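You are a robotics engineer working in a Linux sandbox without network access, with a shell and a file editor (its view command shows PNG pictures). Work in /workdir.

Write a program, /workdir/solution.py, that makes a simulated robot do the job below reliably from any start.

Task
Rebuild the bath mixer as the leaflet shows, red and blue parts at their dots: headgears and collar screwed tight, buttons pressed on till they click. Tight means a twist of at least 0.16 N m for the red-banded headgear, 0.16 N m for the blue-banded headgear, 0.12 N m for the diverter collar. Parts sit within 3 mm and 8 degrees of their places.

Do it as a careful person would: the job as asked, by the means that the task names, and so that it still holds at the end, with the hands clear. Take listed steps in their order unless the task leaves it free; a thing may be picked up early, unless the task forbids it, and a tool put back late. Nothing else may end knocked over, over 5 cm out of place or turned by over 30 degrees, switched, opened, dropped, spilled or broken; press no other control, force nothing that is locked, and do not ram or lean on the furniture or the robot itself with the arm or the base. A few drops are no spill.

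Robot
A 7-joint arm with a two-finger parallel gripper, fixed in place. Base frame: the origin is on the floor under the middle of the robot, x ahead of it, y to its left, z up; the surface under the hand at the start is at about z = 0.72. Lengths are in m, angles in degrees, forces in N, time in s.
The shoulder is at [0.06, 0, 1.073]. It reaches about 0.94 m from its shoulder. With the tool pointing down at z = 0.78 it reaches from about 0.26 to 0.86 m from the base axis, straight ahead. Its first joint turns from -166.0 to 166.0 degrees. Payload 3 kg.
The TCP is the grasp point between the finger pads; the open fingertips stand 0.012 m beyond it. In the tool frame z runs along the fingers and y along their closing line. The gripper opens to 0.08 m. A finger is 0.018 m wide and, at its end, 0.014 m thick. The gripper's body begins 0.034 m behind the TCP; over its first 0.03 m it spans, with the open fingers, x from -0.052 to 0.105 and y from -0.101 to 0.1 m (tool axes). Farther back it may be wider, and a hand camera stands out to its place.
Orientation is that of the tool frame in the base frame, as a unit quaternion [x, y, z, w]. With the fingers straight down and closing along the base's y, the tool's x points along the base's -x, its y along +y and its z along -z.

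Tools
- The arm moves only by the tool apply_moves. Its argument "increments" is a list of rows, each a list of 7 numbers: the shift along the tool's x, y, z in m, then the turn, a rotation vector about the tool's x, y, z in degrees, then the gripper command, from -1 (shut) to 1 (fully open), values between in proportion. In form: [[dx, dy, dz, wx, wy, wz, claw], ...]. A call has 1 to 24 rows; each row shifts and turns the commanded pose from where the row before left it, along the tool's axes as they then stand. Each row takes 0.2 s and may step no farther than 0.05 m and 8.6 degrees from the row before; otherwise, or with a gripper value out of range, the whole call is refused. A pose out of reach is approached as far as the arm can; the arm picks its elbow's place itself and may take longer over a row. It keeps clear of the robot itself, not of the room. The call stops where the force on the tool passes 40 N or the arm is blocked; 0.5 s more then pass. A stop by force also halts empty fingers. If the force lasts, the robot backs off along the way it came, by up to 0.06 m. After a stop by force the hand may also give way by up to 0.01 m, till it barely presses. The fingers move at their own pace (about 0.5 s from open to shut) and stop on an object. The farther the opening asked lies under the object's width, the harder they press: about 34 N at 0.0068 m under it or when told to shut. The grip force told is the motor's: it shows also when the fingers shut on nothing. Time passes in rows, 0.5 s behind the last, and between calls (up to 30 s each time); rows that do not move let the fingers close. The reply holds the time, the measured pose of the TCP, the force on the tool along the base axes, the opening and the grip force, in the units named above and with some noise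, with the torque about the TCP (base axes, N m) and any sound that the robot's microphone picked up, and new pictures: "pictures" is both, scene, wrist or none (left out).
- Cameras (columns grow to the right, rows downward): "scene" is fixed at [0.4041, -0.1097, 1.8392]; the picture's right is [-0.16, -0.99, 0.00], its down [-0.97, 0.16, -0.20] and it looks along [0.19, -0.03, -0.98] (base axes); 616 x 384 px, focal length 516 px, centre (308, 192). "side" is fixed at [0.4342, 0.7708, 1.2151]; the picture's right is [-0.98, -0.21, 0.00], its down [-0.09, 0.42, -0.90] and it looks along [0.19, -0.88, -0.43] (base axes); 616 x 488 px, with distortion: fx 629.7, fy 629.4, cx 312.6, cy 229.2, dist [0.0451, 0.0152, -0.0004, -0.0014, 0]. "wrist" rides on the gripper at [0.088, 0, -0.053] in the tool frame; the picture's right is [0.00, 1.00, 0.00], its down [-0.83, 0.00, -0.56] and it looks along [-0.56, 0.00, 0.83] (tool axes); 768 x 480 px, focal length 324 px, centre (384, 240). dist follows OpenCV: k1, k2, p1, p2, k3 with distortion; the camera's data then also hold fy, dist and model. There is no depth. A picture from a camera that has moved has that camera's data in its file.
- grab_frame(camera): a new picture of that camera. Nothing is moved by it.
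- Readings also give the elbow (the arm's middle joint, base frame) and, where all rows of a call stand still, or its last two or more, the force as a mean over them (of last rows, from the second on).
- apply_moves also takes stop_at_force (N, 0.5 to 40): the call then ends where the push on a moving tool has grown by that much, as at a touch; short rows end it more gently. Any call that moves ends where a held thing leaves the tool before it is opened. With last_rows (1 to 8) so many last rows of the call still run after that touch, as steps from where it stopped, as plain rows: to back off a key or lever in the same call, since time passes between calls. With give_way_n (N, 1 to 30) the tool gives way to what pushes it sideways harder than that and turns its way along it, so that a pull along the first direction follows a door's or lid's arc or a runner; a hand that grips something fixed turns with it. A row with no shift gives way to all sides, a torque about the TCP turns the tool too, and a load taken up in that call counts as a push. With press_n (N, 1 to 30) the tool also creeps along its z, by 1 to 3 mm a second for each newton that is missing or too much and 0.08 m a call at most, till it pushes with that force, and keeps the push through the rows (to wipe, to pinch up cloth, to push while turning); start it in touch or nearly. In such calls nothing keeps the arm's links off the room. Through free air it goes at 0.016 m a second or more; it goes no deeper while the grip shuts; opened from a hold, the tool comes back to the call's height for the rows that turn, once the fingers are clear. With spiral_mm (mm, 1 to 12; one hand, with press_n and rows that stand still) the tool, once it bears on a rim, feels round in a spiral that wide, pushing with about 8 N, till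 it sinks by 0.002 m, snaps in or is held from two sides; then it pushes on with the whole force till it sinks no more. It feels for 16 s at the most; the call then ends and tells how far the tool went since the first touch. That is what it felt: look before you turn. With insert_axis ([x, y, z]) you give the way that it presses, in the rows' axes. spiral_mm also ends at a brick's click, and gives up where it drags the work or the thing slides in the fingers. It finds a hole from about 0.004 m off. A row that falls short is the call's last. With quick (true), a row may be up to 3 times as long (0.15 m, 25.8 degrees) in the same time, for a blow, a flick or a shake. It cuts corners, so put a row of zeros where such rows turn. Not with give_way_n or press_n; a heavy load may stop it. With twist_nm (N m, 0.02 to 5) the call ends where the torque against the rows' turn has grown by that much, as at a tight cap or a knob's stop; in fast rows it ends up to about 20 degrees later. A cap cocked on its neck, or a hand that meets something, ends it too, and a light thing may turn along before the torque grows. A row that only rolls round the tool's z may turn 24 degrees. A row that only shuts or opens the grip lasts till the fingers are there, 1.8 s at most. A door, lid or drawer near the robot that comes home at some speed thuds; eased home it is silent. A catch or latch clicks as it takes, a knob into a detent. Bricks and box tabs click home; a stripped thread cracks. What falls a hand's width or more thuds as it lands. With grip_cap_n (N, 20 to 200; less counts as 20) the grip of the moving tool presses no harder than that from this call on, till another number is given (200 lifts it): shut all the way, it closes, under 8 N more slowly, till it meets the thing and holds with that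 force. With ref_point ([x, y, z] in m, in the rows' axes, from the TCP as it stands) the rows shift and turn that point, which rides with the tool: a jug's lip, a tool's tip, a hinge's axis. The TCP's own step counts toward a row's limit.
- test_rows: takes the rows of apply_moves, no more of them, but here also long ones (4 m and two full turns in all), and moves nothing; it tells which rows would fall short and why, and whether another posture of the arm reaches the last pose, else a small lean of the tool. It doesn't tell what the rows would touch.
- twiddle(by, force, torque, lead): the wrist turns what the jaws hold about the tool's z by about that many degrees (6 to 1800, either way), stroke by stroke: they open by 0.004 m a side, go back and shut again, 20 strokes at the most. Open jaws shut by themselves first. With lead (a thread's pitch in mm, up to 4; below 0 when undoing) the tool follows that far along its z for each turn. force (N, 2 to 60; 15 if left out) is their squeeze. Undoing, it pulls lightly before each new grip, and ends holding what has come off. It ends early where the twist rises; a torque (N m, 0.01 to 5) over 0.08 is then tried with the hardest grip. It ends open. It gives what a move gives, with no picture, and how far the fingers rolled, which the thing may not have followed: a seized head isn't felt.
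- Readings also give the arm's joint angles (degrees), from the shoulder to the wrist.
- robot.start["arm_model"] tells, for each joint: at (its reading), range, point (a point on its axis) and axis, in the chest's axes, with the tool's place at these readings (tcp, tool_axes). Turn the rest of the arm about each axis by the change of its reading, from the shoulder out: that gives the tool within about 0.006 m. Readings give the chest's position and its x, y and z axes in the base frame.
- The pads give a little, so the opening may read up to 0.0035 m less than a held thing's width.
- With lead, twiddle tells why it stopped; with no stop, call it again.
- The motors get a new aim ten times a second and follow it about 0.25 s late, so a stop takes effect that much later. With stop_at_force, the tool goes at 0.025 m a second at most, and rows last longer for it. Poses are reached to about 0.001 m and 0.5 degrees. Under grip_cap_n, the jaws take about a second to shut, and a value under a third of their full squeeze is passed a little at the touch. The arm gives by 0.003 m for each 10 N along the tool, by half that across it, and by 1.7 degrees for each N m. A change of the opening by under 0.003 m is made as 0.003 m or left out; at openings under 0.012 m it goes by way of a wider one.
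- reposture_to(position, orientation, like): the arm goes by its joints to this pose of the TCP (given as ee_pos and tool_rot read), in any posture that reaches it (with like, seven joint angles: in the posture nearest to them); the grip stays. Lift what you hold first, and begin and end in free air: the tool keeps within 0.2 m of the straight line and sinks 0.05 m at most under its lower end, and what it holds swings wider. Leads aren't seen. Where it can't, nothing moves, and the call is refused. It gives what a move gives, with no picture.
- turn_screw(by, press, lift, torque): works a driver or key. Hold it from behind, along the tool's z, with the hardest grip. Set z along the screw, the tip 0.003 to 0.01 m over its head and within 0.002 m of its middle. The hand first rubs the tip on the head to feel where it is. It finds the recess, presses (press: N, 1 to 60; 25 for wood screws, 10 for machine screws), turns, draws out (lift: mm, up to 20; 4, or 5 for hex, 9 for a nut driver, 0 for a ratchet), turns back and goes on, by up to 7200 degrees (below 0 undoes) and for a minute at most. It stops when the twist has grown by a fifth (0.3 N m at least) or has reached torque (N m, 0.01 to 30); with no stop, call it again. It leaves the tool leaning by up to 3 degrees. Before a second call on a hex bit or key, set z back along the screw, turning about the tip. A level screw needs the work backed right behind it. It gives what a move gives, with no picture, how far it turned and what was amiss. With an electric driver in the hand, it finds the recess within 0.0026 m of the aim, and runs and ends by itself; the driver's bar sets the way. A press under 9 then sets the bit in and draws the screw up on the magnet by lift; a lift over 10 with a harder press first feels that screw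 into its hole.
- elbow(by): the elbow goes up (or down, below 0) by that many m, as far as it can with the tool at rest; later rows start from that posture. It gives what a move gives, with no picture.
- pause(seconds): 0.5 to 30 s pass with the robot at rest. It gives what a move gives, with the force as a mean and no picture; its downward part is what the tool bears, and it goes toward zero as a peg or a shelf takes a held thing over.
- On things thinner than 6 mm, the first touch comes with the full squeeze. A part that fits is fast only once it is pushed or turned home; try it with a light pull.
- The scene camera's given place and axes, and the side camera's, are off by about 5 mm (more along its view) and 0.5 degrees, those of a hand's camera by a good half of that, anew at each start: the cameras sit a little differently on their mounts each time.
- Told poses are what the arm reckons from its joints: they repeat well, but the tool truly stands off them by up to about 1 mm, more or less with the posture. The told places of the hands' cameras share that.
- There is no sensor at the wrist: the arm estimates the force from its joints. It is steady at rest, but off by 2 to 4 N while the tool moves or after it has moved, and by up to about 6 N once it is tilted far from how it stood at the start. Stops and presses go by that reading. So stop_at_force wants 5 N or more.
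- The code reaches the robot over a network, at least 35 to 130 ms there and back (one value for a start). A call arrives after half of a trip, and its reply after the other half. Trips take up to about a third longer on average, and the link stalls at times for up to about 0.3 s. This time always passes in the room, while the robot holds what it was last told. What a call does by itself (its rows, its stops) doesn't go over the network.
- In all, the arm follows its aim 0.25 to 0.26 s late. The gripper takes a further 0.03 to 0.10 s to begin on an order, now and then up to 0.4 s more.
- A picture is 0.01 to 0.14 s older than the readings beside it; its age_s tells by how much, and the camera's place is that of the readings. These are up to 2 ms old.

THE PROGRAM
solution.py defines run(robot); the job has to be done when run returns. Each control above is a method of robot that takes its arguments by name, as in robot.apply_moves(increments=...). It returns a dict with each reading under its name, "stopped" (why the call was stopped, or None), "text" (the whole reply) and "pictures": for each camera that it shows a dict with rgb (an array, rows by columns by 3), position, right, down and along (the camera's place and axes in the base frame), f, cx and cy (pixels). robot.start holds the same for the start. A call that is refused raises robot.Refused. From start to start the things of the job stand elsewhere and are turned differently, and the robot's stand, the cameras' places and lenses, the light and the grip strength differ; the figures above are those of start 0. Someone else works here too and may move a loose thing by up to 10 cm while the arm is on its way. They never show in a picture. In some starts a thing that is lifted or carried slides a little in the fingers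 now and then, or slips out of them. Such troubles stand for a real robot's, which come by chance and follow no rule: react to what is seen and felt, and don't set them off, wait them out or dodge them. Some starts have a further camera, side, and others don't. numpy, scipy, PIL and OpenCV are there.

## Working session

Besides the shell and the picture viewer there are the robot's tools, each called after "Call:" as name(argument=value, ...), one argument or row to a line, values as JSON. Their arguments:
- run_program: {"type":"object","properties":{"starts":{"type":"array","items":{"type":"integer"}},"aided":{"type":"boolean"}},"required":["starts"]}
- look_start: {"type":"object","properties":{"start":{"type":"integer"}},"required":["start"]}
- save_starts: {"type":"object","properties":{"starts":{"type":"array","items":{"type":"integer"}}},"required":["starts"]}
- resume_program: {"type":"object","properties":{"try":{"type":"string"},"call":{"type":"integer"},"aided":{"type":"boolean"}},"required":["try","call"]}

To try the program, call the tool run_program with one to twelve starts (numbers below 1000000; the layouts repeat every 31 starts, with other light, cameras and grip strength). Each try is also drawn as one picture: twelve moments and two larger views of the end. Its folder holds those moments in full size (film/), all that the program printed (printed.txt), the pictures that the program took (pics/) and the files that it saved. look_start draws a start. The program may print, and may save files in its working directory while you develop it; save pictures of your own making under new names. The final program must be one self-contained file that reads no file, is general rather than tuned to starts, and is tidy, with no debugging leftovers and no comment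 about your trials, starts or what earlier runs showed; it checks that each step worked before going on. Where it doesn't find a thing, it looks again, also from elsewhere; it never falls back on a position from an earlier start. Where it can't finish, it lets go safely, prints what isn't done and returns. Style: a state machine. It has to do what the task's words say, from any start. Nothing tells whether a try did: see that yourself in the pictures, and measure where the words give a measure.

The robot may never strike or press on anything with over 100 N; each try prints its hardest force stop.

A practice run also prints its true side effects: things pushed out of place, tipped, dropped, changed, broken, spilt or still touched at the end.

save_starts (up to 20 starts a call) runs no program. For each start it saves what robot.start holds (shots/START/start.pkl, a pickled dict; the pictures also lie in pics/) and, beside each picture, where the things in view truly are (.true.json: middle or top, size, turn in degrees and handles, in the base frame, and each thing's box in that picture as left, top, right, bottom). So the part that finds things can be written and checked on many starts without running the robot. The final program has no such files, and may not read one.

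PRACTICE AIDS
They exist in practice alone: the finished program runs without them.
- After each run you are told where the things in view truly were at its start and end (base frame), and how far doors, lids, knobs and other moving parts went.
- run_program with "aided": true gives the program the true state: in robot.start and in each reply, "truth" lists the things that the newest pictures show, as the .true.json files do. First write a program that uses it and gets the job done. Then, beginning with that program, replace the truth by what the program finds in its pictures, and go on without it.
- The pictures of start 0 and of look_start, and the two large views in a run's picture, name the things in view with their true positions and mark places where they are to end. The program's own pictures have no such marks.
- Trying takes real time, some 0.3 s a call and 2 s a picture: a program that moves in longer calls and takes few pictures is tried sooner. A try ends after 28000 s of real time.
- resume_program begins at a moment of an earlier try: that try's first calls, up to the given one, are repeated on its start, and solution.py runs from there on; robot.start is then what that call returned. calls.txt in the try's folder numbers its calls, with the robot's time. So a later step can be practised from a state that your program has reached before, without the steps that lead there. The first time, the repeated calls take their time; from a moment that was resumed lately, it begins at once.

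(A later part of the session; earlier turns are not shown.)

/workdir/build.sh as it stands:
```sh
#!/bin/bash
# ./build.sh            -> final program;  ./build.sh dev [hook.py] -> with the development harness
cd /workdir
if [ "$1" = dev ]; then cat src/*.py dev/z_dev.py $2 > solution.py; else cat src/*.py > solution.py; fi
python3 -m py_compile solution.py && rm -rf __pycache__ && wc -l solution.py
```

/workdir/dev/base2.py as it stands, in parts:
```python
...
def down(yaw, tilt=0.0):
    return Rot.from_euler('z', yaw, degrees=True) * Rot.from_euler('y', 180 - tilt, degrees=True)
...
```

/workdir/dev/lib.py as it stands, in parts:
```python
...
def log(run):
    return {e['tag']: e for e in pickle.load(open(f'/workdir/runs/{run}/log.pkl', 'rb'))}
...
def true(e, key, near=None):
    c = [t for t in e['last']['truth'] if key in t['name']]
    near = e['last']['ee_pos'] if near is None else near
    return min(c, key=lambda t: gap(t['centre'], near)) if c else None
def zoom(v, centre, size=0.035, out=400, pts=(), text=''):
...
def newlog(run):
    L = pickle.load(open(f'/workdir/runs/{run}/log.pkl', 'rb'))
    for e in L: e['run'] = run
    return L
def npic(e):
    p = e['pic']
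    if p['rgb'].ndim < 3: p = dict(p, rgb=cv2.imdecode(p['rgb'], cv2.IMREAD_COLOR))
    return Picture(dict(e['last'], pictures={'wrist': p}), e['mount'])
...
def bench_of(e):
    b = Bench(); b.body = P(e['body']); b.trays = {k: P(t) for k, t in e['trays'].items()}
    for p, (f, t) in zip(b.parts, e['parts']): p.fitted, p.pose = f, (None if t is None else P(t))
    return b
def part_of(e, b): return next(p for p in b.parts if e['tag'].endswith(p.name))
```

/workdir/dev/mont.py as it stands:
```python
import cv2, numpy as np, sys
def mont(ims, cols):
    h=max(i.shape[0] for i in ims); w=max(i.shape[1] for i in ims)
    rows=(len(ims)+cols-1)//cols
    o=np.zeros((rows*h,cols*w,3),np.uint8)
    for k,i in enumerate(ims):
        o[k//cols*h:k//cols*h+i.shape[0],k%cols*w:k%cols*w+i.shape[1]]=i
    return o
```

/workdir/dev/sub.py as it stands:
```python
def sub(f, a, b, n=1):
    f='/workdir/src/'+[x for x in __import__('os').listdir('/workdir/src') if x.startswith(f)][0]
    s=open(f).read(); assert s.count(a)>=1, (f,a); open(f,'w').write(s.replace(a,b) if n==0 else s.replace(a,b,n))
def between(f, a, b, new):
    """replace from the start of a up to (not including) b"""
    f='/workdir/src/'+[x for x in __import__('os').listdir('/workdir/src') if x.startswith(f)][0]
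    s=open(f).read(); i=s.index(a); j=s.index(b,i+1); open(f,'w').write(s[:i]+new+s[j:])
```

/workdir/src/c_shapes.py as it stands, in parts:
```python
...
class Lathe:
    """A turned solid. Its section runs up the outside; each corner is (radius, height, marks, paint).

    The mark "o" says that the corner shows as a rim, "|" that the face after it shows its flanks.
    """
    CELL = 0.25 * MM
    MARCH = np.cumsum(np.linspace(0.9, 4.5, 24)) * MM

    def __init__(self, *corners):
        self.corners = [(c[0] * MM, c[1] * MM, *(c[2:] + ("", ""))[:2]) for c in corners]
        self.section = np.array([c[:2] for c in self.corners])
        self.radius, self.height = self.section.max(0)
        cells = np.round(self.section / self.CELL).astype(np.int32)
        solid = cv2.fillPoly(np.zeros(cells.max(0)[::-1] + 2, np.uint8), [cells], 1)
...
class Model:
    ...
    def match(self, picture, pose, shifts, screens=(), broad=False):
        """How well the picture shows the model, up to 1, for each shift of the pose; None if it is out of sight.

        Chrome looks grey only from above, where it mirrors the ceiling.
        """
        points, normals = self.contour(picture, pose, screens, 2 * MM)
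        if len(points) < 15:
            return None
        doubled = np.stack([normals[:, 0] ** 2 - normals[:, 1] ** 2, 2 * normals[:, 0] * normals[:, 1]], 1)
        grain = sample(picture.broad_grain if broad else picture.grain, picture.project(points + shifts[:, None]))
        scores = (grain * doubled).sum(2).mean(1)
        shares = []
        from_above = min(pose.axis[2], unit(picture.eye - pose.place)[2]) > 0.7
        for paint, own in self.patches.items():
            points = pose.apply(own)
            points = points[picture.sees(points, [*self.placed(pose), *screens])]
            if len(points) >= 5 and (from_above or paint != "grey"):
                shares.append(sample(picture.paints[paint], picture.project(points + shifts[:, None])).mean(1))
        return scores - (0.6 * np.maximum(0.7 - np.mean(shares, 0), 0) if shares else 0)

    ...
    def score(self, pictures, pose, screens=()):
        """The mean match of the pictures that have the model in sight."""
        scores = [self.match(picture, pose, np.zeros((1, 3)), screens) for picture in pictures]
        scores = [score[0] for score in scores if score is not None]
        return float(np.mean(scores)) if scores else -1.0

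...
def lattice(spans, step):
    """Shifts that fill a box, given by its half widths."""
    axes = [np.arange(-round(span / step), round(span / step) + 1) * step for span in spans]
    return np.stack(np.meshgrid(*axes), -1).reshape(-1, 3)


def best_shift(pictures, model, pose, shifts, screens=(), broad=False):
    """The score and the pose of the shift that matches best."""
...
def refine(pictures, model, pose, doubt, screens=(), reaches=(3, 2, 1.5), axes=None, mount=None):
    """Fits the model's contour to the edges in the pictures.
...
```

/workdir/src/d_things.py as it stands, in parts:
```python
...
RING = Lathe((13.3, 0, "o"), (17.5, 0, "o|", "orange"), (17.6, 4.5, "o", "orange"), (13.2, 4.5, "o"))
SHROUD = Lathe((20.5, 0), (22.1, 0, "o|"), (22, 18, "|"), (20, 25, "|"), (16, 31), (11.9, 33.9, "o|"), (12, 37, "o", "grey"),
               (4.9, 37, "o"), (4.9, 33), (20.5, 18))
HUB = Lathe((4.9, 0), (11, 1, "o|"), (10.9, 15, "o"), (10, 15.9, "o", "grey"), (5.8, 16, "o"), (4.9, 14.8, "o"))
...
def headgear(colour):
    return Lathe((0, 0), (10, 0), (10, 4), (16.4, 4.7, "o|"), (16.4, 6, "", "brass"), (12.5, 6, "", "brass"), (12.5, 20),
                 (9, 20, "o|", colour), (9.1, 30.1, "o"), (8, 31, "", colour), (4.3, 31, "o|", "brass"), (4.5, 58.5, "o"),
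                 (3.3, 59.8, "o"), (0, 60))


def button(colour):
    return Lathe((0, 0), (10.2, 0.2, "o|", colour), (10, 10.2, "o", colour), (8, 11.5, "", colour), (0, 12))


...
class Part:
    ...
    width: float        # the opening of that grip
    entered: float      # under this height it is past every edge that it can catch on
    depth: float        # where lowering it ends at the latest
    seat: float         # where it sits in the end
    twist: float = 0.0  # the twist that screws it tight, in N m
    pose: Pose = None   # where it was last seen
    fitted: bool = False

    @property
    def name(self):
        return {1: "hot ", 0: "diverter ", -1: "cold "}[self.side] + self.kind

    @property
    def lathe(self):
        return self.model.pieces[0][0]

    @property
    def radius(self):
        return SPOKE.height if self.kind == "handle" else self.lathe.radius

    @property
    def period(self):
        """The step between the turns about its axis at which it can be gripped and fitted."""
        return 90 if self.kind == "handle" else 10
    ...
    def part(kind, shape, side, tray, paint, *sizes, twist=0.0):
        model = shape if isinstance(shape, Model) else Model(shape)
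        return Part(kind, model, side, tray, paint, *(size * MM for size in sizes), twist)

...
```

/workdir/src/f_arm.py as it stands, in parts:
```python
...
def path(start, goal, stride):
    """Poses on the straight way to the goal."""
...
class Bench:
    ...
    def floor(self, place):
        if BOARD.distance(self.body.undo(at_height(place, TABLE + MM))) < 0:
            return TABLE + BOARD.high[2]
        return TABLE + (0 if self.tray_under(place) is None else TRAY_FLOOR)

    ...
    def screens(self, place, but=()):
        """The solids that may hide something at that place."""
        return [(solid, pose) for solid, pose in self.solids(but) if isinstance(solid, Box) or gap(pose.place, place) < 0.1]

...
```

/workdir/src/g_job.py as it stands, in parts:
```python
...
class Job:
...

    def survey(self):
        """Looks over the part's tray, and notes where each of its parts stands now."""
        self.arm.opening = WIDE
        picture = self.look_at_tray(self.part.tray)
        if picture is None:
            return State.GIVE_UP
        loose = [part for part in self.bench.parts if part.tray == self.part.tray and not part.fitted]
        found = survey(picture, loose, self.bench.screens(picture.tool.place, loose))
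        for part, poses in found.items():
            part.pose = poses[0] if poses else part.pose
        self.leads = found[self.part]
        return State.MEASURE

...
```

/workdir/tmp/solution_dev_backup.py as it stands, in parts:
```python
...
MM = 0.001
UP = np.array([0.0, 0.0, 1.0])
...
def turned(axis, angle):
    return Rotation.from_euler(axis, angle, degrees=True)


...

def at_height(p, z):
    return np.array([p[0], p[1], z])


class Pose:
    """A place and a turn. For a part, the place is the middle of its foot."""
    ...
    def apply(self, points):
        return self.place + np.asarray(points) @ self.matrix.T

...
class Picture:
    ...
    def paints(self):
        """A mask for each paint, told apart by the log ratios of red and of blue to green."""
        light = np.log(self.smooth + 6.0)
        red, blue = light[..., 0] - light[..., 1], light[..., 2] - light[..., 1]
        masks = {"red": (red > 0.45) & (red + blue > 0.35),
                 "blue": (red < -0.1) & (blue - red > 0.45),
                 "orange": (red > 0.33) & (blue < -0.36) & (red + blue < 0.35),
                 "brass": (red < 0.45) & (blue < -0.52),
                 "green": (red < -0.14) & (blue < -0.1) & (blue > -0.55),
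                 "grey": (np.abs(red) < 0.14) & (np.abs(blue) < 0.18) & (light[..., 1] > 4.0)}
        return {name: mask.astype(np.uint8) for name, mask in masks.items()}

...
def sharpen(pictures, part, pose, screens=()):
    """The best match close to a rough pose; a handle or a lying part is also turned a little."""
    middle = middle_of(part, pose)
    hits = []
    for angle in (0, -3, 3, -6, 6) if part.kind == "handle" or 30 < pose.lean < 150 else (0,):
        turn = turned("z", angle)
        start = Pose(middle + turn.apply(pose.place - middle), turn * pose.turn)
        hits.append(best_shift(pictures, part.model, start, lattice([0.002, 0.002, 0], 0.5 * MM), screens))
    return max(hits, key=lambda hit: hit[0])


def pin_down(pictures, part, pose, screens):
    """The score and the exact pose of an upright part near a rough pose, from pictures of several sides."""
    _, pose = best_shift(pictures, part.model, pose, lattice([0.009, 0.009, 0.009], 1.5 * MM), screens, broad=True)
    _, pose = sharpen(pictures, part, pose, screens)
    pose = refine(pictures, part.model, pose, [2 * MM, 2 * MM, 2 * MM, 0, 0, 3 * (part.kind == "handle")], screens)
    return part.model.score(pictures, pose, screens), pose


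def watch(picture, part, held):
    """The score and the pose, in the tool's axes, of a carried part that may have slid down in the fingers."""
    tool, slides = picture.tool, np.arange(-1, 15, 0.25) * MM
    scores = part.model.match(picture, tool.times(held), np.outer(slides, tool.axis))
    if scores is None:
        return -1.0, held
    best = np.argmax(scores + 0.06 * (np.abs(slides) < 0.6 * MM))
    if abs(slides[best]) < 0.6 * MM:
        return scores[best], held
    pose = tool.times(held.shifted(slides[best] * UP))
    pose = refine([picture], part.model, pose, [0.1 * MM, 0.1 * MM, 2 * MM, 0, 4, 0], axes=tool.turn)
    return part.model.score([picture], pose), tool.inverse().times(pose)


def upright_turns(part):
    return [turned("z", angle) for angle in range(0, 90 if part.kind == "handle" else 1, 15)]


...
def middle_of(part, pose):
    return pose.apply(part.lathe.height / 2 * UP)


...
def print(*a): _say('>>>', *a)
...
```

```bash
cd /workdir && ./build.sh dev dev/h_drop.py
```

```text
1408 solution.py
```

Call:
run_program(
  starts=[1,3,7,8,16,21,22,25],
  aided=true,
)

```text
start 1: the program ran to its end; ended at 748 s after 424 calls; force stops 0; side effects: none; picture: runs/026_start1/film.png
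truly, at the start (base frame, m): bath mixer body middle [0.557, 0.382, 0.766], turned -43.0 degrees; tap jumper middle [0.29, 0.601, 0.737], turned -45.0 degrees; fibre sealing ring middle [0.375, 0.516, 0.734], turned -45.0 degrees; bell shroud middle [0.424, 0.566, 0.742], turned -45.0 degrees; crosshead handle middle [0.382, 0.69, 0.732], turned 0.0 degrees; tap jumper middle [0.698, 0.204, 0.737], turned -54.0 degrees; fibre sealing ring middle [0.769, 0.107, 0.734], turned -54.0 degrees; bell shroud middle [0.825, 0.148, 0.742], turned -54.0 degrees; crosshead handle middle [0.802, 0.278, 0.732], turned -9.0 degrees; diverter piston middle [0.48, 0.604, 0.747], turned -45.0 degrees; red-banded headgear middle [0.332, 0.643, 0.754], turned -45.0 degrees; red tap button middle [0.472, 0.652, 0.73], turned 153.0 degrees; blue-banded headgear middle [0.746, 0.239, 0.754], turned -54.0 degrees; blue tap button middle [0.848, 0.225, 0.73], turned -54.0 degrees; diverter collar middle [0.885, 0.178, 0.731], turned -54.0 degrees; hot tap tray middle [0.381, 0.607, 0.728], turned -45.0 degrees
truly, at the end (base frame, m): bath mixer body middle [0.557, 0.382, 0.766], turned -43.0 degrees; tap jumper middle [0.289, 0.6, 0.737], turned -45.0 degrees; fibre sealing ring middle [0.375, 0.516, 0.734], turned -45.0 degrees; bell shroud middle [0.497, 0.607, 0.744], turned 120.0 degrees; crosshead handle middle [0.382, 0.69, 0.732], turned 0.0 degrees; tap jumper middle [0.637, 0.155, 0.737], turned -55.0 degrees; fibre sealing ring middle [0.709, 0.06, 0.734], turned -54.0 degrees; bell shroud middle [0.764, 0.099, 0.742], turned -54.0 degrees; crosshead handle middle [0.743, 0.229, 0.732], turned -9.0 degrees; diverter piston middle [0.63, 0.507, 0.728], turned -45.0 degrees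; red-banded headgear middle [0.332, 0.643, 0.754], turned -45.0 degrees; red tap button middle [0.472, 0.651, 0.73], turned 152.0 degrees; blue-banded headgear middle [0.686, 0.191, 0.754], turned -63.0 degrees; blue tap button middle [0.788, 0.175, 0.73], turned -54.0 degrees; diverter collar middle [0.825, 0.129, 0.731], turned -54.0 degrees; cold tap tray middle [0.728, 0.147, 0.728], turned -54.0 degrees
settle rms [0.3 0.3 0.3] |   fell ('blue tap button', array([ 0.7, -1.8, 10. ]), 0) t=747.9 real=586 cpu=37 MEASURE_BODY:1 SURVEY:21 MEASURE:21 PICK:17 PULL_TRAY:1

start 3: the program ran to its end; ended at 606 s after 388 calls; force stops 0; side effects: none; picture: runs/026_start3/film.png
truly, at the start (base frame, m): bath mixer body middle [0.614, -0.027, 0.766], turned -90.0 degrees; tap jumper middle [0.58, 0.32, 0.737], turned -90.0 degrees; fibre sealing ring middle [0.58, 0.2, 0.734], turned -90.0 degrees; bell shroud middle [0.65, 0.2, 0.742], turned -90.0 degrees; crosshead handle middle [0.708, 0.318, 0.732], turned -45.0 degrees; tap jumper middle [0.58, -0.26, 0.737], turned -90.0 degrees; fibre sealing ring middle [0.58, -0.38, 0.734], turned -90.0 degrees; bell shroud middle [0.65, -0.38, 0.742], turned -90.0 degrees; crosshead handle middle [0.708, -0.262, 0.732], turned -45.0 degrees; diverter piston middle [0.716, 0.188, 0.747], turned -90.0 degrees; red-banded headgear middle [0.64, 0.32, 0.754], turned -90.0 degrees; red tap button middle [0.714, 0.248, 0.73], turned -90.0 degrees; blue-banded headgear middle [0.64, -0.26, 0.754], turned -90.0 degrees; blue tap button middle [0.714, -0.332, 0.73], turned -90.0 degrees; diverter collar middle [0.716, -0.392, 0.731], turned -90.0 degrees; hot tap tray middle [0.648, 0.26, 0.728],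 turned -90.0 degrees
truly, at the end (base frame, m): bath mixer body middle [0.614, -0.027, 0.766], turned -90.0 degrees; tap jumper middle [0.601, 0.235, 0.737], turned -90.0 degrees; fibre sealing ring middle [0.626, 0.104, 0.752], turned -90.0 degrees; bell shroud middle [0.649, 0.2, 0.742], turned -90.0 degrees; crosshead handle middle [0.709, 0.318, 0.732], turned -45.0 degrees; tap jumper middle [0.591, -0.237, 0.737], turned -90.0 degrees; fibre sealing ring middle [0.63, -0.229, 0.726], turned -84.0 degrees; bell shroud middle [0.617, -0.268, 0.744], turned -58.0 degrees; crosshead handle middle [0.708, -0.262, 0.732], turned -45.0 degrees; diverter piston middle [0.702, 0.175, 0.732], turned 77.0 degrees; red-banded headgear middle [0.641, 0.292, 0.754], turned -90.0 degrees; red tap button middle [0.712, 0.248, 0.73], turned -90.0 degrees; blue-banded headgear middle [0.658, -0.18, 0.75], turned -148.0 degrees; blue tap button middle [0.714, -0.333, 0.73], turned -90.0 degrees; diverter collar middle [0.716, -0.393, 0.731], turned -90.0 degrees; cold tap tray middle [0.648, -0.32, 0.728], turned -90.0 degrees
settle rms [0.3 0.4 0.3] |   fell ('blue tap button', array([ 0.8, -0.4, 10. ]), 0) t=606.0 real=506 cpu=31 MEASURE_BODY:1

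start 7: the program ran to its end; ended at 672 s after 408 calls; force stops 0; side effects: none; picture: runs/026_start7/film.png
truly, at the start (base frame, m): bath mixer body middle [0.633, -0.113, 0.766], turned -92.0 degrees; tap jumper middle [0.58, 0.22, 0.737], turned -90.0 degrees; fibre sealing ring middle [0.58, 0.1, 0.734], turned -90.0 degrees; bell shroud middle [0.65, 0.1, 0.742], turned -90.0 degrees; crosshead handle middle [0.708, 0.218, 0.732], turned -45.0 degrees; tap jumper middle [0.58, -0.36, 0.737], turned -90.0 degrees; fibre sealing ring middle [0.58, -0.48, 0.734], turned -90.0 degrees; bell shroud middle [0.65, -0.48, 0.742], turned -90.0 degrees; crosshead handle middle [0.708, -0.362, 0.732], turned -45.0 degrees; diverter piston middle [0.716, 0.088, 0.747], turned -90.0 degrees; red-banded headgear middle [0.64, 0.22, 0.754], turned -90.0 degrees; red tap button middle [0.739, 0.137, 0.73], turned -112.0 degrees; blue-banded headgear middle [0.64, -0.36, 0.754], turned -90.0 degrees; blue tap button middle [0.714, -0.432, 0.73], turned -90.0 degrees; diverter collar middle [0.716, -0.492, 0.731], turned -90.0 degrees; cold tap tray middle [0.648, -0.42, 0.728], turned -90.0 degrees
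truly, at the end (base frame, m): bath mixer body middle [0.633, -0.113, 0.766], turned -92.0 degrees; tap jumper middle [0.642, 0.065, 0.732], turned 90.0 degrees; fibre sealing ring middle [0.58, 0.1, 0.734], turned -90.0 degrees; bell shroud middle [0.65, 0.1, 0.742], turned -90.0 degrees; crosshead handle middle [0.708, 0.218, 0.732], turned -45.0 degrees; tap jumper middle [0.522, -0.362, 0.737], turned -91.0 degrees; fibre sealing ring middle [0.524, -0.482, 0.734], turned -89.0 degrees; bell shroud middle [0.592, -0.481, 0.742], turned -89.0 degrees; crosshead handle middle [0.653, -0.342, 0.732], turned -40.0 degrees; diverter piston middle [0.716, 0.087, 0.747], turned -91.0 degrees; red-banded headgear middle [0.64, 0.22, 0.754], turned -90.0 degrees; red tap button middle [0.691, 0.028, 0.73], turned 177.0 degrees; blue-banded headgear middle [0.606, -0.36, 0.735], turned 92.0 degrees; blue tap button middle [0.655, -0.434, 0.73], turned -90.0 degrees; diverter collar middle [0.659, -0.493, 0.731], turned -90.0 degrees; cold tap tray middle [0.591, -0.421, 0.728], turned -90.0 degrees
settle rms [0.3 0.3 0.2] |   fell ('blue tap button', array([-1.2, -0.6, 10. ]), 0) t=671.7 real=539 cpu=28 MEASURE_BODY:1 SURVEY:17 MEASURE:17 PICK:15 PULL_TRAY:1

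start 8: the program ran to its end; ended at 691 s after 414 calls; force stops 0; side effects: none; picture: runs/026_start8/film.png
truly, at the start (base frame, m): bath mixer body middle [0.624, -0.044, 0.766], turned -89.0 degrees; tap jumper middle [0.58, 0.32, 0.737], turned -90.0 degrees; fibre sealing ring middle [0.58, 0.2, 0.734], turned -90.0 degrees; bell shroud middle [0.654, 0.215, 0.742], turned 147.0 degrees; crosshead handle middle [0.708, 0.318, 0.732], turned -45.0 degrees; tap jumper middle [0.58, -0.26, 0.737], turned -90.0 degrees; fibre sealing ring middle [0.58, -0.38, 0.734], turned -90.0 degrees; bell shroud middle [0.65, -0.38, 0.742], turned -90.0 degrees; crosshead handle middle [0.708, -0.262, 0.732], turned -45.0 degrees; diverter piston middle [0.716, 0.188, 0.747], turned -90.0 degrees; red-banded headgear middle [0.64, 0.32, 0.754], turned -90.0 degrees; red tap button middle [0.733, 0.245, 0.73], turned -73.0 degrees; blue-banded headgear middle [0.64, -0.26, 0.754], turned -90.0 degrees; blue tap button middle [0.714, -0.332, 0.73], turned -90.0 degrees; diverter collar middle [0.716, -0.392, 0.731], turned -90.0 degrees
truly, at the end (base frame, m): bath mixer body middle [0.624, -0.044, 0.766], turned -89.0 degrees; tap jumper middle [0.58, 0.32, 0.737], turned -90.0 degrees; fibre sealing ring middle [0.647, 0.118, 0.722], turned -88.0 degrees; bell shroud middle [0.655, 0.215, 0.742], turned 147.0 degrees; crosshead handle middle [0.732, 0.22, 0.732], turned -135.0 degrees; tap jumper middle [0.579, -0.26, 0.737], turned -87.0 degrees; fibre sealing ring middle [0.593, -0.335, 0.726], turned -90.0 degrees; bell shroud middle [0.65, -0.38, 0.742], turned -90.0 degrees; crosshead handle middle [0.708, -0.262, 0.732], turned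 -45.0 degrees; diverter piston middle [0.717, 0.186, 0.747], turned -89.0 degrees; red-banded headgear middle [0.622, 0.132, 0.739], turned -113.0 degrees; red tap button middle [0.733, 0.245, 0.73], turned -73.0 degrees; blue-banded headgear middle [0.64, -0.26, 0.754], turned -90.0 degrees; blue tap button middle [0.713, -0.333, 0.73], turned -90.0 degrees; diverter collar middle [0.716, -0.392, 0.731], turned -90.0 degrees; cold tap tray middle [0.648, -0.32, 0.728], turned -90.0 degrees
settle rms [0.3 0.3 0.3] |   fell ('blue tap button', array([-1.9, -1.3, 10. ]), 0) t=691.0 real=568 cpu=42 MEASURE_BODY:1 SURVEY:19 MEASURE:20 PICK:17

start 16: the program ran to its end; ended at 669 s after 401 calls; force stops 0; side effects: none; picture: runs/026_start16/film.png
truly, at the start (base frame, m): bath mixer body middle [0.614, 0.015, 0.766], turned -98.0 degrees; tap jumper middle [0.58, 0.37, 0.737], turned -90.0 degrees; fibre sealing ring middle [0.58, 0.25, 0.734], turned -90.0 degrees; bell shroud middle [0.65, 0.25, 0.742], turned -90.0 degrees; crosshead handle middle [0.708, 0.368, 0.732], turned -45.0 degrees; tap jumper middle [0.58, -0.21, 0.737], turned -90.0 degrees; fibre sealing ring middle [0.58, -0.33, 0.734], turned -90.0 degrees; bell shroud middle [0.65, -0.33, 0.742], turned -90.0 degrees; crosshead handle middle [0.708, -0.212, 0.732], turned -45.0 degrees; diverter piston middle [0.716, 0.238, 0.747], turned -90.0 degrees; red-banded headgear middle [0.64, 0.37, 0.754], turned -90.0 degrees; red tap button middle [0.727, 0.3, 0.73], turned 52.0 degrees; blue-banded headgear middle [0.64, -0.21, 0.754], turned -90.0 degrees; blue tap button middle [0.735, -0.295, 0.73], turned -42.0 degrees; diverter collar middle [0.716, -0.342,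 0.731], turned -90.0 degrees
truly, at the end (base frame, m): bath mixer body middle [0.614, 0.015, 0.766], turned -98.0 degrees; tap jumper middle [0.58, 0.369, 0.737], turned -88.0 degrees; fibre sealing ring middle [0.58, 0.249, 0.734], turned -90.0 degrees; bell shroud middle [0.65, 0.249, 0.742], turned -90.0 degrees; crosshead handle middle [0.708, 0.368, 0.732], turned -45.0 degrees; tap jumper middle [0.609, -0.144, 0.734], turned 59.0 degrees; fibre sealing ring middle [0.58, -0.331, 0.734], turned -90.0 degrees; bell shroud middle [0.65, -0.33, 0.742], turned -90.0 degrees; crosshead handle middle [0.708, -0.212, 0.732], turned -45.0 degrees; diverter piston middle [0.716, 0.237, 0.747], turned -89.0 degrees; red-banded headgear middle [0.64, 0.369, 0.754], turned -90.0 degrees; red tap button middle [0.727, 0.299, 0.73], turned 52.0 degrees; blue-banded headgear middle [0.639, -0.21, 0.754], turned -90.0 degrees; blue tap button middle [0.734, -0.295, 0.73], turned -42.0 degrees; diverter collar middle [0.716, -0.342, 0.731], turned -90.0 degrees; cold tap tray middle [0.648, -0.27, 0.728], turned -90.0 degrees
settle rms [0.3 0.4 0.3] |   fell ('blue tap button', array([-1.9, -0.5, 10. ]), 0) t=669.4 real=538 cpu=47 MEASURE_BODY:1 SURVEY:18 MEASURE:18 PICK:16

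start 21: the program ran to its end; ended at 668 s after 424 calls; force stops 0; side effects: none; picture: runs/026_start21/film.png
truly, at the start (base frame, m): bath mixer body middle [0.49, 0.458, 0.766], turned -46.0 degrees; tap jumper middle [0.219, 0.672, 0.737], turned -45.0 degrees; fibre sealing ring middle [0.304, 0.587, 0.734], turned -45.0 degrees; bell shroud middle [0.284, 0.66, 0.742], turned -54.0 degrees; crosshead handle middle [0.311, 0.761, 0.732], turned 0.0 degrees; tap jumper middle [0.619, 0.275, 0.737], turned -48.0 degrees; fibre sealing ring middle [0.7, 0.186, 0.734], turned -48.0 degrees; bell shroud middle [0.751, 0.233, 0.742], turned -48.0 degrees; crosshead handle middle [0.735, 0.361, 0.732], turned -37.0 degrees; diverter piston middle [0.409, 0.675, 0.747], turned -45.0 degrees; red-banded headgear middle [0.262, 0.714, 0.754], turned -45.0 degrees; red tap button middle [0.365, 0.716, 0.73], turned -45.0 degrees; blue-banded headgear middle [0.663, 0.315, 0.754], turned -48.0 degrees; blue tap button middle [0.766, 0.312, 0.73], turned -48.0 degrees; diverter collar middle [0.808, 0.269, 0.731], turned -48.0 degrees; cold tap tray middle [0.71, 0.276, 0.728], turned -48.0 degrees
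truly, at the end (base frame, m): bath mixer body middle [0.49, 0.458, 0.766], turned -46.0 degrees; tap jumper middle [0.198, 0.651, 0.737], turned -45.0 degrees; fibre sealing ring middle [0.282, 0.567, 0.734], turned -46.0 degrees; bell shroud middle [0.333, 0.587, 0.744], turned 168.0 degrees; crosshead handle middle [0.29, 0.74, 0.732], turned 0.0 degrees; tap jumper middle [0.606, 0.306, 0.732], turned 132.0 degrees; fibre sealing ring middle [0.684, 0.173, 0.734], turned -48.0 degrees; bell shroud middle [0.717, 0.239, 0.742], turned -48.0 degrees; crosshead handle middle [0.716, 0.346, 0.732], turned -34.0 degrees; diverter piston middle [0.386, 0.652, 0.747], turned -45.0 degrees; red-banded headgear middle [0.24, 0.693, 0.754], turned -46.0 degrees; red tap button middle [0.343, 0.694, 0.73], turned -45.0 degrees; blue-banded headgear middle [0.648, 0.302, 0.754], turned -47.0 degrees; blue tap button middle [0.672, 0.353, 0.73], turned 162.0 degrees; diverter collar middle [0.792, 0.254, 0.731], turned -48.0 degrees; cold tap tray middle [0.694, 0.262, 0.728], turned -48.0 degrees
settle rms [0.3 0.3 0.5] |   fell ('blue tap button', array([-22.7,  18.4,  10. ]), 180) t=667.9 real=541 cpu=33 MEASURE_BODY:1 SURVEY:18 MEASURE:18 PICK:15 PULL_TRAY:2

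start 22: the program ran to its end; ended at 637 s after 405 calls; force stops 0; side effects: none; picture: runs/026_start22/film.png
truly, at the start (base frame, m): bath mixer body middle [0.609, -0.048, 0.766], turned -90.0 degrees; tap jumper middle [0.58, 0.32, 0.737], turned -90.0 degrees; fibre sealing ring middle [0.58, 0.2, 0.734], turned -90.0 degrees; bell shroud middle [0.65, 0.2, 0.742], turned -90.0 degrees; crosshead handle middle [0.708, 0.318, 0.732], turned -45.0 degrees; tap jumper middle [0.58, -0.26, 0.737], turned -90.0 degrees; fibre sealing ring middle [0.58, -0.38, 0.734], turned -90.0 degrees; bell shroud middle [0.656, -0.348, 0.742], turned 67.0 degrees; crosshead handle middle [0.708, -0.262, 0.732], turned -45.0 degrees; diverter piston middle [0.716, 0.188, 0.747], turned -90.0 degrees; red-banded headgear middle [0.64, 0.32, 0.754], turned -90.0 degrees; red tap button middle [0.714, 0.248, 0.73], turned -90.0 degrees; blue-banded headgear middle [0.64, -0.26, 0.754], turned -90.0 degrees; blue tap button middle [0.714, -0.332, 0.73], turned -90.0 degrees; diverter collar middle [0.716, -0.392, 0.731], turned -90.0 degrees
truly, at the end (base frame, m): bath mixer body middle [0.609, -0.048, 0.766], turned -90.0 degrees; tap jumper middle [0.579, 0.32, 0.737], turned -90.0 degrees; fibre sealing ring middle [0.579, 0.199, 0.734], turned -90.0 degrees; bell shroud middle [0.651, 0.2, 0.742], turned -90.0 degrees; crosshead handle middle [0.708, 0.318, 0.732], turned -45.0 degrees; tap jumper middle [0.579, -0.259, 0.737], turned -90.0 degrees; fibre sealing ring middle [0.623, -0.23, 0.726], turned 120.0 degrees; bell shroud middle [0.656, -0.348, 0.742], turned 67.0 degrees; crosshead handle middle [0.708, -0.262, 0.732], turned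 -45.0 degrees; diverter piston middle [0.638, 0.112, 0.728], turned -2.0 degrees; red-banded headgear middle [0.639, 0.32, 0.754], turned -101.0 degrees; red tap button middle [0.714, 0.248, 0.73], turned -90.0 degrees; blue-banded headgear middle [0.65, -0.226, 0.739], turned 168.0 degrees; blue tap button middle [0.713, -0.332, 0.73], turned -90.0 degrees; diverter collar middle [0.716, -0.393, 0.731], turned -90.0 degrees; cold tap tray middle [0.648, -0.32, 0.728], turned -90.0 degrees
settle rms [0.3 0.2 0.4] |   fell ('blue tap button', array([-0.7, -0.6, 10. ]), 0) t=637.1 real=512 cpu=35 MEASURE_BODY:1 SURVEY:16 MEASURE:16 PICK:15

start 25: the program ran to its end; ended at 681 s after 402 calls; force stops 0; side effects: none; picture: runs/026_start25/film.png
truly, at the start (base frame, m): bath mixer body middle [0.503, 0.453, 0.766], turned -48.0 degrees; tap jumper middle [0.219, 0.672, 0.737], turned -45.0 degrees; fibre sealing ring middle [0.304, 0.587, 0.734], turned -45.0 degrees; bell shroud middle [0.343, 0.664, 0.742], turned -152.0 degrees; crosshead handle middle [0.311, 0.761, 0.732], turned 0.0 degrees; tap jumper middle [0.629, 0.261, 0.737], turned -45.0 degrees; fibre sealing ring middle [0.714, 0.177, 0.734], turned -45.0 degrees; bell shroud middle [0.756, 0.234, 0.742], turned 172.0 degrees; crosshead handle middle [0.721, 0.351, 0.732], turned 0.0 degrees; diverter piston middle [0.409, 0.674, 0.747], turned -45.0 degrees; red-banded headgear middle [0.262, 0.714, 0.754], turned -45.0 degrees; red tap button middle [0.365, 0.716, 0.73], turned -45.0 degrees; blue-banded headgear middle [0.672, 0.304, 0.754], turned -45.0 degrees; blue tap button middle [0.775, 0.305, 0.73], turned -45.0 degrees; diverter collar middle [0.819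, 0.264, 0.731], turned -45.0 degrees; hot tap tray middle [0.31, 0.677, 0.728], turned -45.0 degrees
truly, at the end (base frame, m): bath mixer body middle [0.503, 0.453, 0.766], turned -48.0 degrees; tap jumper middle [0.198, 0.652, 0.737], turned -46.0 degrees; fibre sealing ring middle [0.283, 0.566, 0.734], turned -45.0 degrees; bell shroud middle [0.366, 0.605, 0.742], turned -120.0 degrees; crosshead handle middle [0.291, 0.74, 0.732], turned -1.0 degrees; tap jumper middle [0.606, 0.233, 0.737], turned -44.0 degrees; fibre sealing ring middle [0.668, 0.203, 0.726], turned -45.0 degrees; bell shroud middle [0.645, 0.325, 0.745], turned -126.0 degrees; crosshead handle middle [0.638, 0.361, 0.742], turned 54.0 degrees; diverter piston middle [0.421, 0.585, 0.728], turned -85.0 degrees; red-banded headgear middle [0.241, 0.693, 0.754], turned -46.0 degrees; red tap button middle [0.379, 0.651, 0.73], turned 75.0 degrees; blue-banded headgear middle [0.648, 0.276, 0.754], turned -46.0 degrees; blue tap button middle [0.635, 0.377, 0.756], turned -27.0 degrees; diverter collar middle [0.795, 0.235, 0.731], turned -44.0 degrees; cold tap tray middle [0.695, 0.24, 0.728], turned -45.0 degrees
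settle rms [0.3 0.3 0.3] |   fell ('blue tap button', array([-14.1,  18.9,  36. ]), 81) t=681.2 real=553 cpu=29 MEASURE_BODY:1 SURVEY:17 MEASURE:17 PULL_TRAY:2
```

```bash
cd /workdir && ./py - <<'EOF'
import glob,re,collections
R=collections.defaultdict(list)
for f in sorted(glob.glob('runs/026_*/trace.txt')):
    L=open(f).read().split('\n')
    for i,l in enumerate(L):
        if l.startswith('drop'):
            w=l.split(); n=next(x for x in L[i+1:] if 'fell' in x or 'blocked' in x)
            m=re.search(r"array\(\[(.*?)\]\), (\d+)",n)
            if m: v=[float(x) for x in m.group(1).split(',')]; R[w[2],w[3]].append(f"{m.group(2)}/{(v[0]**2+v[1]**2)**.5:.0f}/{v[2]:.0f}")
            else: R[w[2],w[3]].append('?')
print('tilt/dist/z')
for k in sorted(R): print(k,' '.join(R[k]))
EOF
```

```text
tilt/dist/z
('button', 'far') 180/29/10 180/118/10 81/24/36 90/7/10
('button', 'low') 0/2/10 0/1/10 0/2/10 0/1/10 0/0/10 0/1/10 0/1/10 0/1/10 0/1/10 0/2/10
('collar', 'low') 0/2/11 0/1/11 0/0/11 0/0/11 0/0/11 0/0/11 0/0/11 0/0/11
('handle', 'far') 140/23/22 0/7/12 170/47/14
('handle', 'low') 0/2/12 0/1/12 0/1/12 0/0/12
('headgear', 'far') 113/57/19 0/0/34 26/51/31 103/47/15 85/33/19
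('headgear', 'low') 0/2/34 0/1/34 0/2/34 0/3/34 0/1/34 0/1/34 0/1/34 0/0/34 0/1/34 0/1/34 0/1/34
('jumper', 'far') 155/47/14 103/23/12 0/0/17 0/1/17 103/20/12
('jumper', 'low') 0/1/17 0/1/17 0/2/17 0/0/17 0/1/17 0/1/17 0/1/17 0/1/17 0/0/17 0/1/17 0/0/17
('piston', 'far') 95/100/8 95/52/8 95/39/8 95/31/12 0/1/27
('piston', 'low') 0/2/27 0/1/27 0/1/27
('ring', 'far') 180/32/6 0/1/6 0/2/32 168/21/10 0/43/2 0/1/6
('ring', 'low') 0/1/14 0/1/14 0/2/14 0/3/14 0/1/14 0/1/14 0/1/14 0/1/14 0/1/14 0/1/14
('shroud', 'far') 131/107/24 131/68/24 0/2/22 180/52/22 86/30/27 128/83/25
('shroud', 'low') 0/1/22 0/2/22 0/1/22 0/1/22 0/1/22 0/0/22 0/1/22 0/1/22 0/2/22 0/0/22
```

```bash
cd /workdir && cat > dev/falls.py <<'EOF'
from lib import *
def falls():
    """(run, part, bench, wide entry, close entries, truth) for each injected drop"""
    for run in sorted(os.path.basename(os.path.dirname(p)) for p in glob.glob('/workdir/runs/026_*/log.pkl')):
        L=newlog(run)
        for i,e in enumerate(L):
            if '_CLOSE_' in e['tag'] and '_FELL_' in L[i-1]['tag']:
                b=bench_of(e); p=part_of(e,b); t=true(e,p.kind)
                if t is not None: yield run,p,b,L[i-1],L[i:i+2],t
EOF
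./py - <<'EOF'
from falls import *
ims=[]; seen=set()
for run,p,b,w,c,t in falls():
    key=(p.kind,round(t['tilt']/20))
    if (t['tilt']>10 or p.kind in('handle','button')) and key not in seen:
        seen.add(key); v=npic(c[0]); ims.append(zoom(v,t['centre'],0.04,out=250,text=f"{p.kind} {t['tilt']}"))
print(len(ims)); cv2.imwrite('tmp/m1.png',mont(ims,6))
EOF
```

```text
19
```

View /workdir/tmp/m1.png

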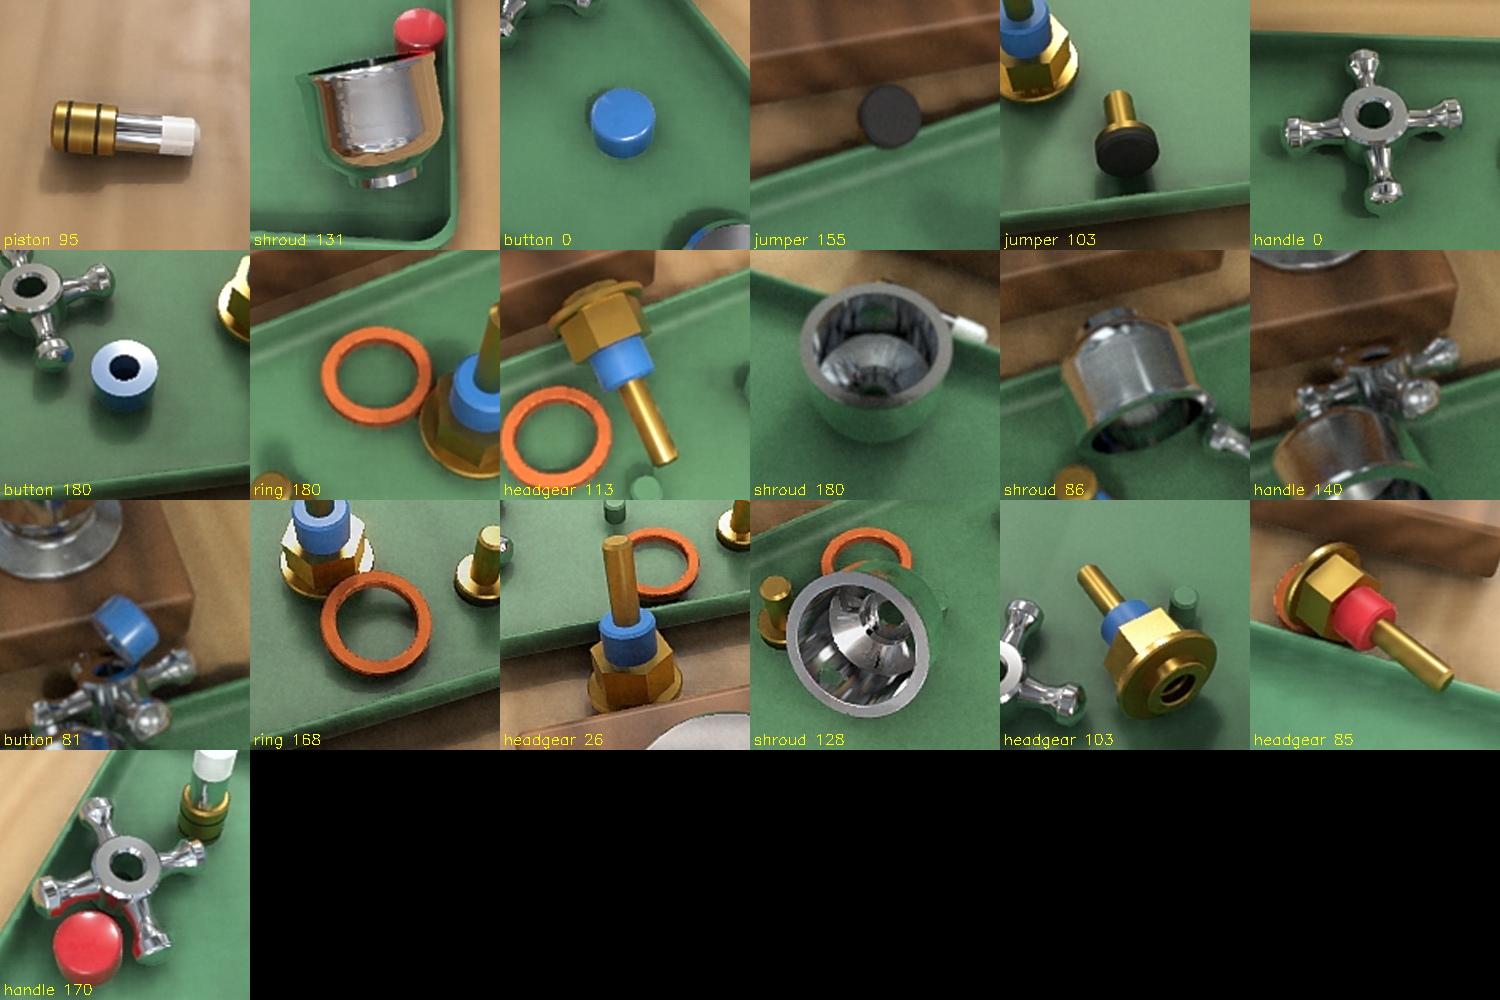

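```bash
cd /workdir && ./py - <<'EOF'
from sub import *
sub('d','SHROUD = Lathe((20.5, 0), (22.1, 0, "o|")','SHROUD = Lathe((19.3, 0, "o"), (22.1, 0, "o|")')
sub('d','(4.9, 37, "o"), (4.9, 33), (20.5, 18))','(4.9, 37, "o"), (4.9, 33), (19.3, 18))')
sub('d','return Lathe((0, 0), (10, 0), (10, 4),','return Lathe((0, 3), (5.2, 3), (5.2, 0, "o"), (10, 0, "o"), (10, 4),')
sub('d','return Lathe((0, 0), (10.2, 0.2, "o|", colour),','return Lathe((0, 8), (4.5, 8), (4.5, 0, "o"), (10.2, 0.2, "o|", colour),')
sub('e','''def watch(picture''','''def any_way_up(pictures, part, middle, screens):
    """The score and the exact pose of a part that may lean or lie in any way about a rough middle."""
    def about(turn, middle):
        return Pose(middle - turn.apply(part.lathe.height / 2 * UP), turn)

    def nudged(pose, step):
        twists = [Rotation.identity()] + [turned(axis, side * step) for side in (1, -1)
                                          for axis in ("xyz" if part.kind == "handle" else "xy")]
        return max((best_shift(pictures, part.model, about(pose.turn * twist, middle_of(part, pose)),
                               lattice([0.0015] * 3, 0.75 * MM), screens, broad=step > 3) for twist in twists), key=first)

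    shifts = lattice([0.012, 0.012, 0.008], 2 * MM)
    hits = [best_shift(pictures, part.model, about(turn, middle), shifts, screens, broad=True)
            for turn in turns_at(part, range(0, 46 if part.kind in ("ring", "handle") else 181, 15))]
    fits = []
    for _, pose in sorted(hits, key=first)[-5:]:
        for step in (6, 6, 4, 3, 2):
            _, pose = nudged(pose, step)
        pose = refine(pictures, part.model, pose, [MM, MM, MM, 3, 3, 3 * (part.kind == "handle")], screens, axes=pose.turn)
        fits.append((part.model.score(pictures, pose, screens), pose))
    return max(fits, key=first)


def watch(picture''')
between('e','def upright_turns','def survey','''def turns_at(part, leans):
    """The turns that give the part one of these leans, in steps of 15 degrees."""
    for lean in leans:
        for yaw in np.linspace(0, 360, max(1, round(24 * np.sin(np.radians(lean)))), endpoint=False):
            for spin in range(0, 90 if part.kind == "handle" else 1, 15):
                yield turned("z", yaw) * turned("y", lean) * turned("z", spin - yaw)


''')
sub('e','upright_turns(part)','turns_at(part, [0])')
sub('e','return max(hits, key=lambda hit: hit[0])','return max(hits, key=first)')
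sub('a','''def at_height(p, z):''','''def first(pair):
    return pair[0]


def at_height(p, z):''')
EOF
cat > dev/ev_any.py <<'EOF'
from falls import *
from multiprocessing import Pool
F=list(falls())
def one(i):
    run,p,b,w,c,t=F[i]; pics=[npic(e) for e in c]; rng=np.random.default_rng(i); t0=time.process_time()
    mid=np.array(t['centre'])+rng.uniform(-1,1,3)*[.007,.007,.005]; sc=b.screens(mid,[p])
    s,pose=any_way_up(pics,p,mid,sc)
    su,pu=pin_down(pics,p,Pose(mid-p.lathe.height/2*UP,turned('z',t['yaw'])),sc)
    tilt=t['tilt']; tilt=min(tilt,180-tilt) if p.kind in('ring','handle') else tilt
    return p.kind,tilt,pose.lean,np.linalg.norm(middle_of(p,pose)-t['centre'])*1000,s,su,time.process_time()-t0,i
if __name__=='__main__':
    R=sorted(Pool(os.cpu_count()).map(one,range(len(F))))
    for r in R:
        if r[1]>5 or r[2]>5 or r[3]>2.5: print('%s true %d got %.0f err %.1f score %.2f upright %.2f %.1fs #%d'%r)
    U=np.array([r[2:7] for r in R if r[1]<=5]); print(len(U),'upright: lean max',U[:,0].max(),'gain max',(U[:,2]-U[:,3]).max(),'upright score min',U[:,3].min(),'time',U[:,4].max())
EOF
nproc; OMP_NUM_THREADS=1 ./py dev/ev_any.py
```

```text
2
button true 0 got 22 err 3.5 score 0.86 upright 0.86 5.5s #22
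button true 81 got 24 err 1.9 score 0.36 upright 0.17 4.8s #61
button true 90 got 24 err 2.6 score 0.70 upright 0.37 4.0s #87
button true 180 got 2 err 2.5 score 0.82 upright 0.82 4.5s #60
button true 180 got 179 err 1.1 score 0.80 upright 0.68 4.8s #35
collar true 0 got 150 err 9.5 score 0.72 upright 0.67 5.7s #12
collar true 0 got 151 err 8.1 score 0.66 upright 0.69 5.7s #63
handle true 0 got 5 err 3.9 score 0.65 upright 0.63 11.7s #73
handle true 10 got 10 err 0.6 score 0.71 upright 0.59 11.1s #99
handle true 40 got 48 err 3.0 score 0.42 upright 0.26 11.4s #59
headgear true 26 got 26 err 0.7 score 0.71 upright 0.17 12.3s #69
headgear true 85 got 84 err 0.6 score 0.53 upright -0.11 11.8s #95
headgear true 103 got 103 err 0.7 score 0.60 upright -0.14 12.4s #83
headgear true 113 got 113 err 0.6 score 0.61 upright -0.12 11.7s #43
jumper true 103 got 105 err 0.7 score 0.58 upright 0.11 5.0s #78
jumper true 103 got 105 err 1.0 score 0.63 upright 0.13 5.7s #26
jumper true 155 got 156 err 2.1 score 0.56 upright -0.21 5.4s #14
piston true 95 got 94 err 1.4 score 0.58 upright 0.02 6.7s #36
piston true 95 got 95 err 2.1 score 0.40 upright -0.19 6.1s #0
piston true 95 got 95 err 1.6 score 0.45 upright -0.24 6.0s #49
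piston true 95 got 95 err 0.8 score 0.59 upright 0.13 6.4s #62
ring true 12 got 12 err 0.9 score 0.89 upright 0.68 3.0s #67
shroud true 86 got 85 err 1.6 score 0.41 upright 0.19 8.3s #58
shroud true 128 got 127 err 0.5 score 0.70 upright 0.26 7.8s #71
shroud true 131 got 127 err 0.9 score 0.59 upright 0.38 7.8s #8
shroud true 131 got 130 err 1.0 score 0.62 upright 0.15 7.2s #31
shroud true 180 got 179 err 0.6 score 0.60 upright 0.22 7.5s #57
78 upright: lean max 151.20439003725875 gain max 0.04892876544675406 upright score min 0.5400585060437372 time 12.63885499700001
```

```bash
cd /workdir && ./py - <<'EOF'
from sub import *
sub('d','''(10, 10.2, "o", colour), (8, 11.5, "", colour), (0, 12))''','''(10, 10.2, "o", colour),
                 (8, 11.5, "", colour), (3.5, 11.8, "", colour + " middle"), (0, 12))''')
sub('d','return Lathe((0, 8), (4.5, 8), (4.5, 0, "o"),','return Lathe((0, 8), (4.5, 8, "", "dark"), (4.5, 0, "o"),')
sub('c','picture.paints[paint], picture','picture.paints[paint.split()[0]], picture')
sub('c','if len(points) >= 5 and (from','if len(points) >= 4 and (from')
sub('c','''shows its flanks.
''','''shows its flanks.
    Faces whose paints differ in a second word are checked apart.
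''')
sub('b','''                 "green":''','''                 "dark": light.max(2) < 4.4,
                 "green":''')
sub('d','''    @property
    def period(self):''','''    @property
    def leans(self):
        """The leans of its axis at which it rests on a flat floor. A ring or a handle is the same upside down."""
        return {"piston": (0, 95), "collar": (0, 90, 180), "jumper": (0, 103), "headgear": (0, 103),
                "shroud": (0, 90, 130, 180), "button": (0, 90, 180)}.get(self.kind, (0,))

    @property
    def period(self):''')
between('e','    shifts = lattice([0.012, 0.012, 0.008]','def watch','''    def best_of(leans, count):
        shifts = lattice([0.012, 0.012, 0.008], 2 * MM)
        return sorted((best_shift(pictures, part.model, about(turn, middle), shifts, screens, broad=True)
                       for turn in turns_at(part, leans)), key=first)[-count:]

    def likelihood(fit):
        return fit[0] + 0.05 * (fit[1].lean < 6) + 0.05 * any(abs(fit[1].lean - lean) < 6 for lean in part.leans)

    fits = []
    hits = [hit for lean in part.leans for hit in best_of([lean], 1)]
    for _, pose in hits + best_of(range(15, 180 if len(part.leans) > 1 else 46, 15), 3):
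        for step in (6, 6, 4, 3, 2):
            _, pose = nudged(pose, step)
        pose = refine(pictures, part.model, pose, [MM, MM, MM, 3, 3, 3 * (part.kind == "handle")], screens, axes=pose.turn)
        fits.append((part.model.score(pictures, pose, screens), pose))
    return max(fits, key=likelihood)


''')
EOF
sed -i 's/F=list(falls())/F=[f for f in falls() if len(sys.argv)<2 or f[1].kind in sys.argv[1:]]/' dev/ev_any.py; OMP_NUM_THREADS=1 ./py dev/ev_any.py button collar handle shroud piston
```

```text
button true 0 got 19 err 4.2 score 0.88 upright 0.86 7.0s #10
button true 0 got 20 err 3.0 score 0.90 upright 0.91 6.4s #52
button true 81 got 19 err 3.4 score 0.43 upright 0.24 6.1s #31
button true 90 got 86 err 1.0 score 0.71 upright 0.60 4.7s #45
button true 180 got 1 err 2.5 score 0.76 upright 0.77 6.2s #17
button true 180 got 2 err 2.5 score 0.82 upright 0.82 6.0s #30
collar true 0 got 151 err 9.0 score 0.71 upright 0.66 7.1s #6
handle true 0 got 3 err 3.0 score 0.65 upright 0.62 11.7s #22
handle true 0 got 3 err 2.9 score 0.65 upright 0.63 12.4s #37
handle true 10 got 10 err 0.6 score 0.71 upright 0.58 10.6s #51
handle true 40 got 20 err 4.2 score 0.34 upright 0.26 10.8s #29
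piston true 95 got 94 err 1.7 score 0.45 upright -0.07 5.9s #25
piston true 95 got 95 err 2.1 score 0.40 upright -0.19 7.4s #0
piston true 95 got 95 err 0.8 score 0.59 upright 0.22 7.3s #32
piston true 95 got 95 err 1.3 score 0.57 upright 0.06 7.4s #18
shroud true 86 got 85 err 1.6 score 0.41 upright 0.21 10.0s #28
shroud true 128 got 127 err 0.5 score 0.70 upright 0.24 10.3s #35
shroud true 131 got 130 err 1.6 score 0.65 upright 0.32 9.3s #2
shroud true 131 got 130 err 1.0 score 0.63 upright 0.04 9.3s #13
shroud true 180 got 179 err 0.9 score 0.59 upright 0.21 9.6s #27
38 upright: lean max 150.8263253610705 gain max 0.04807094478551355 upright score min 0.5552397364503106 time 12.372390917000018
```

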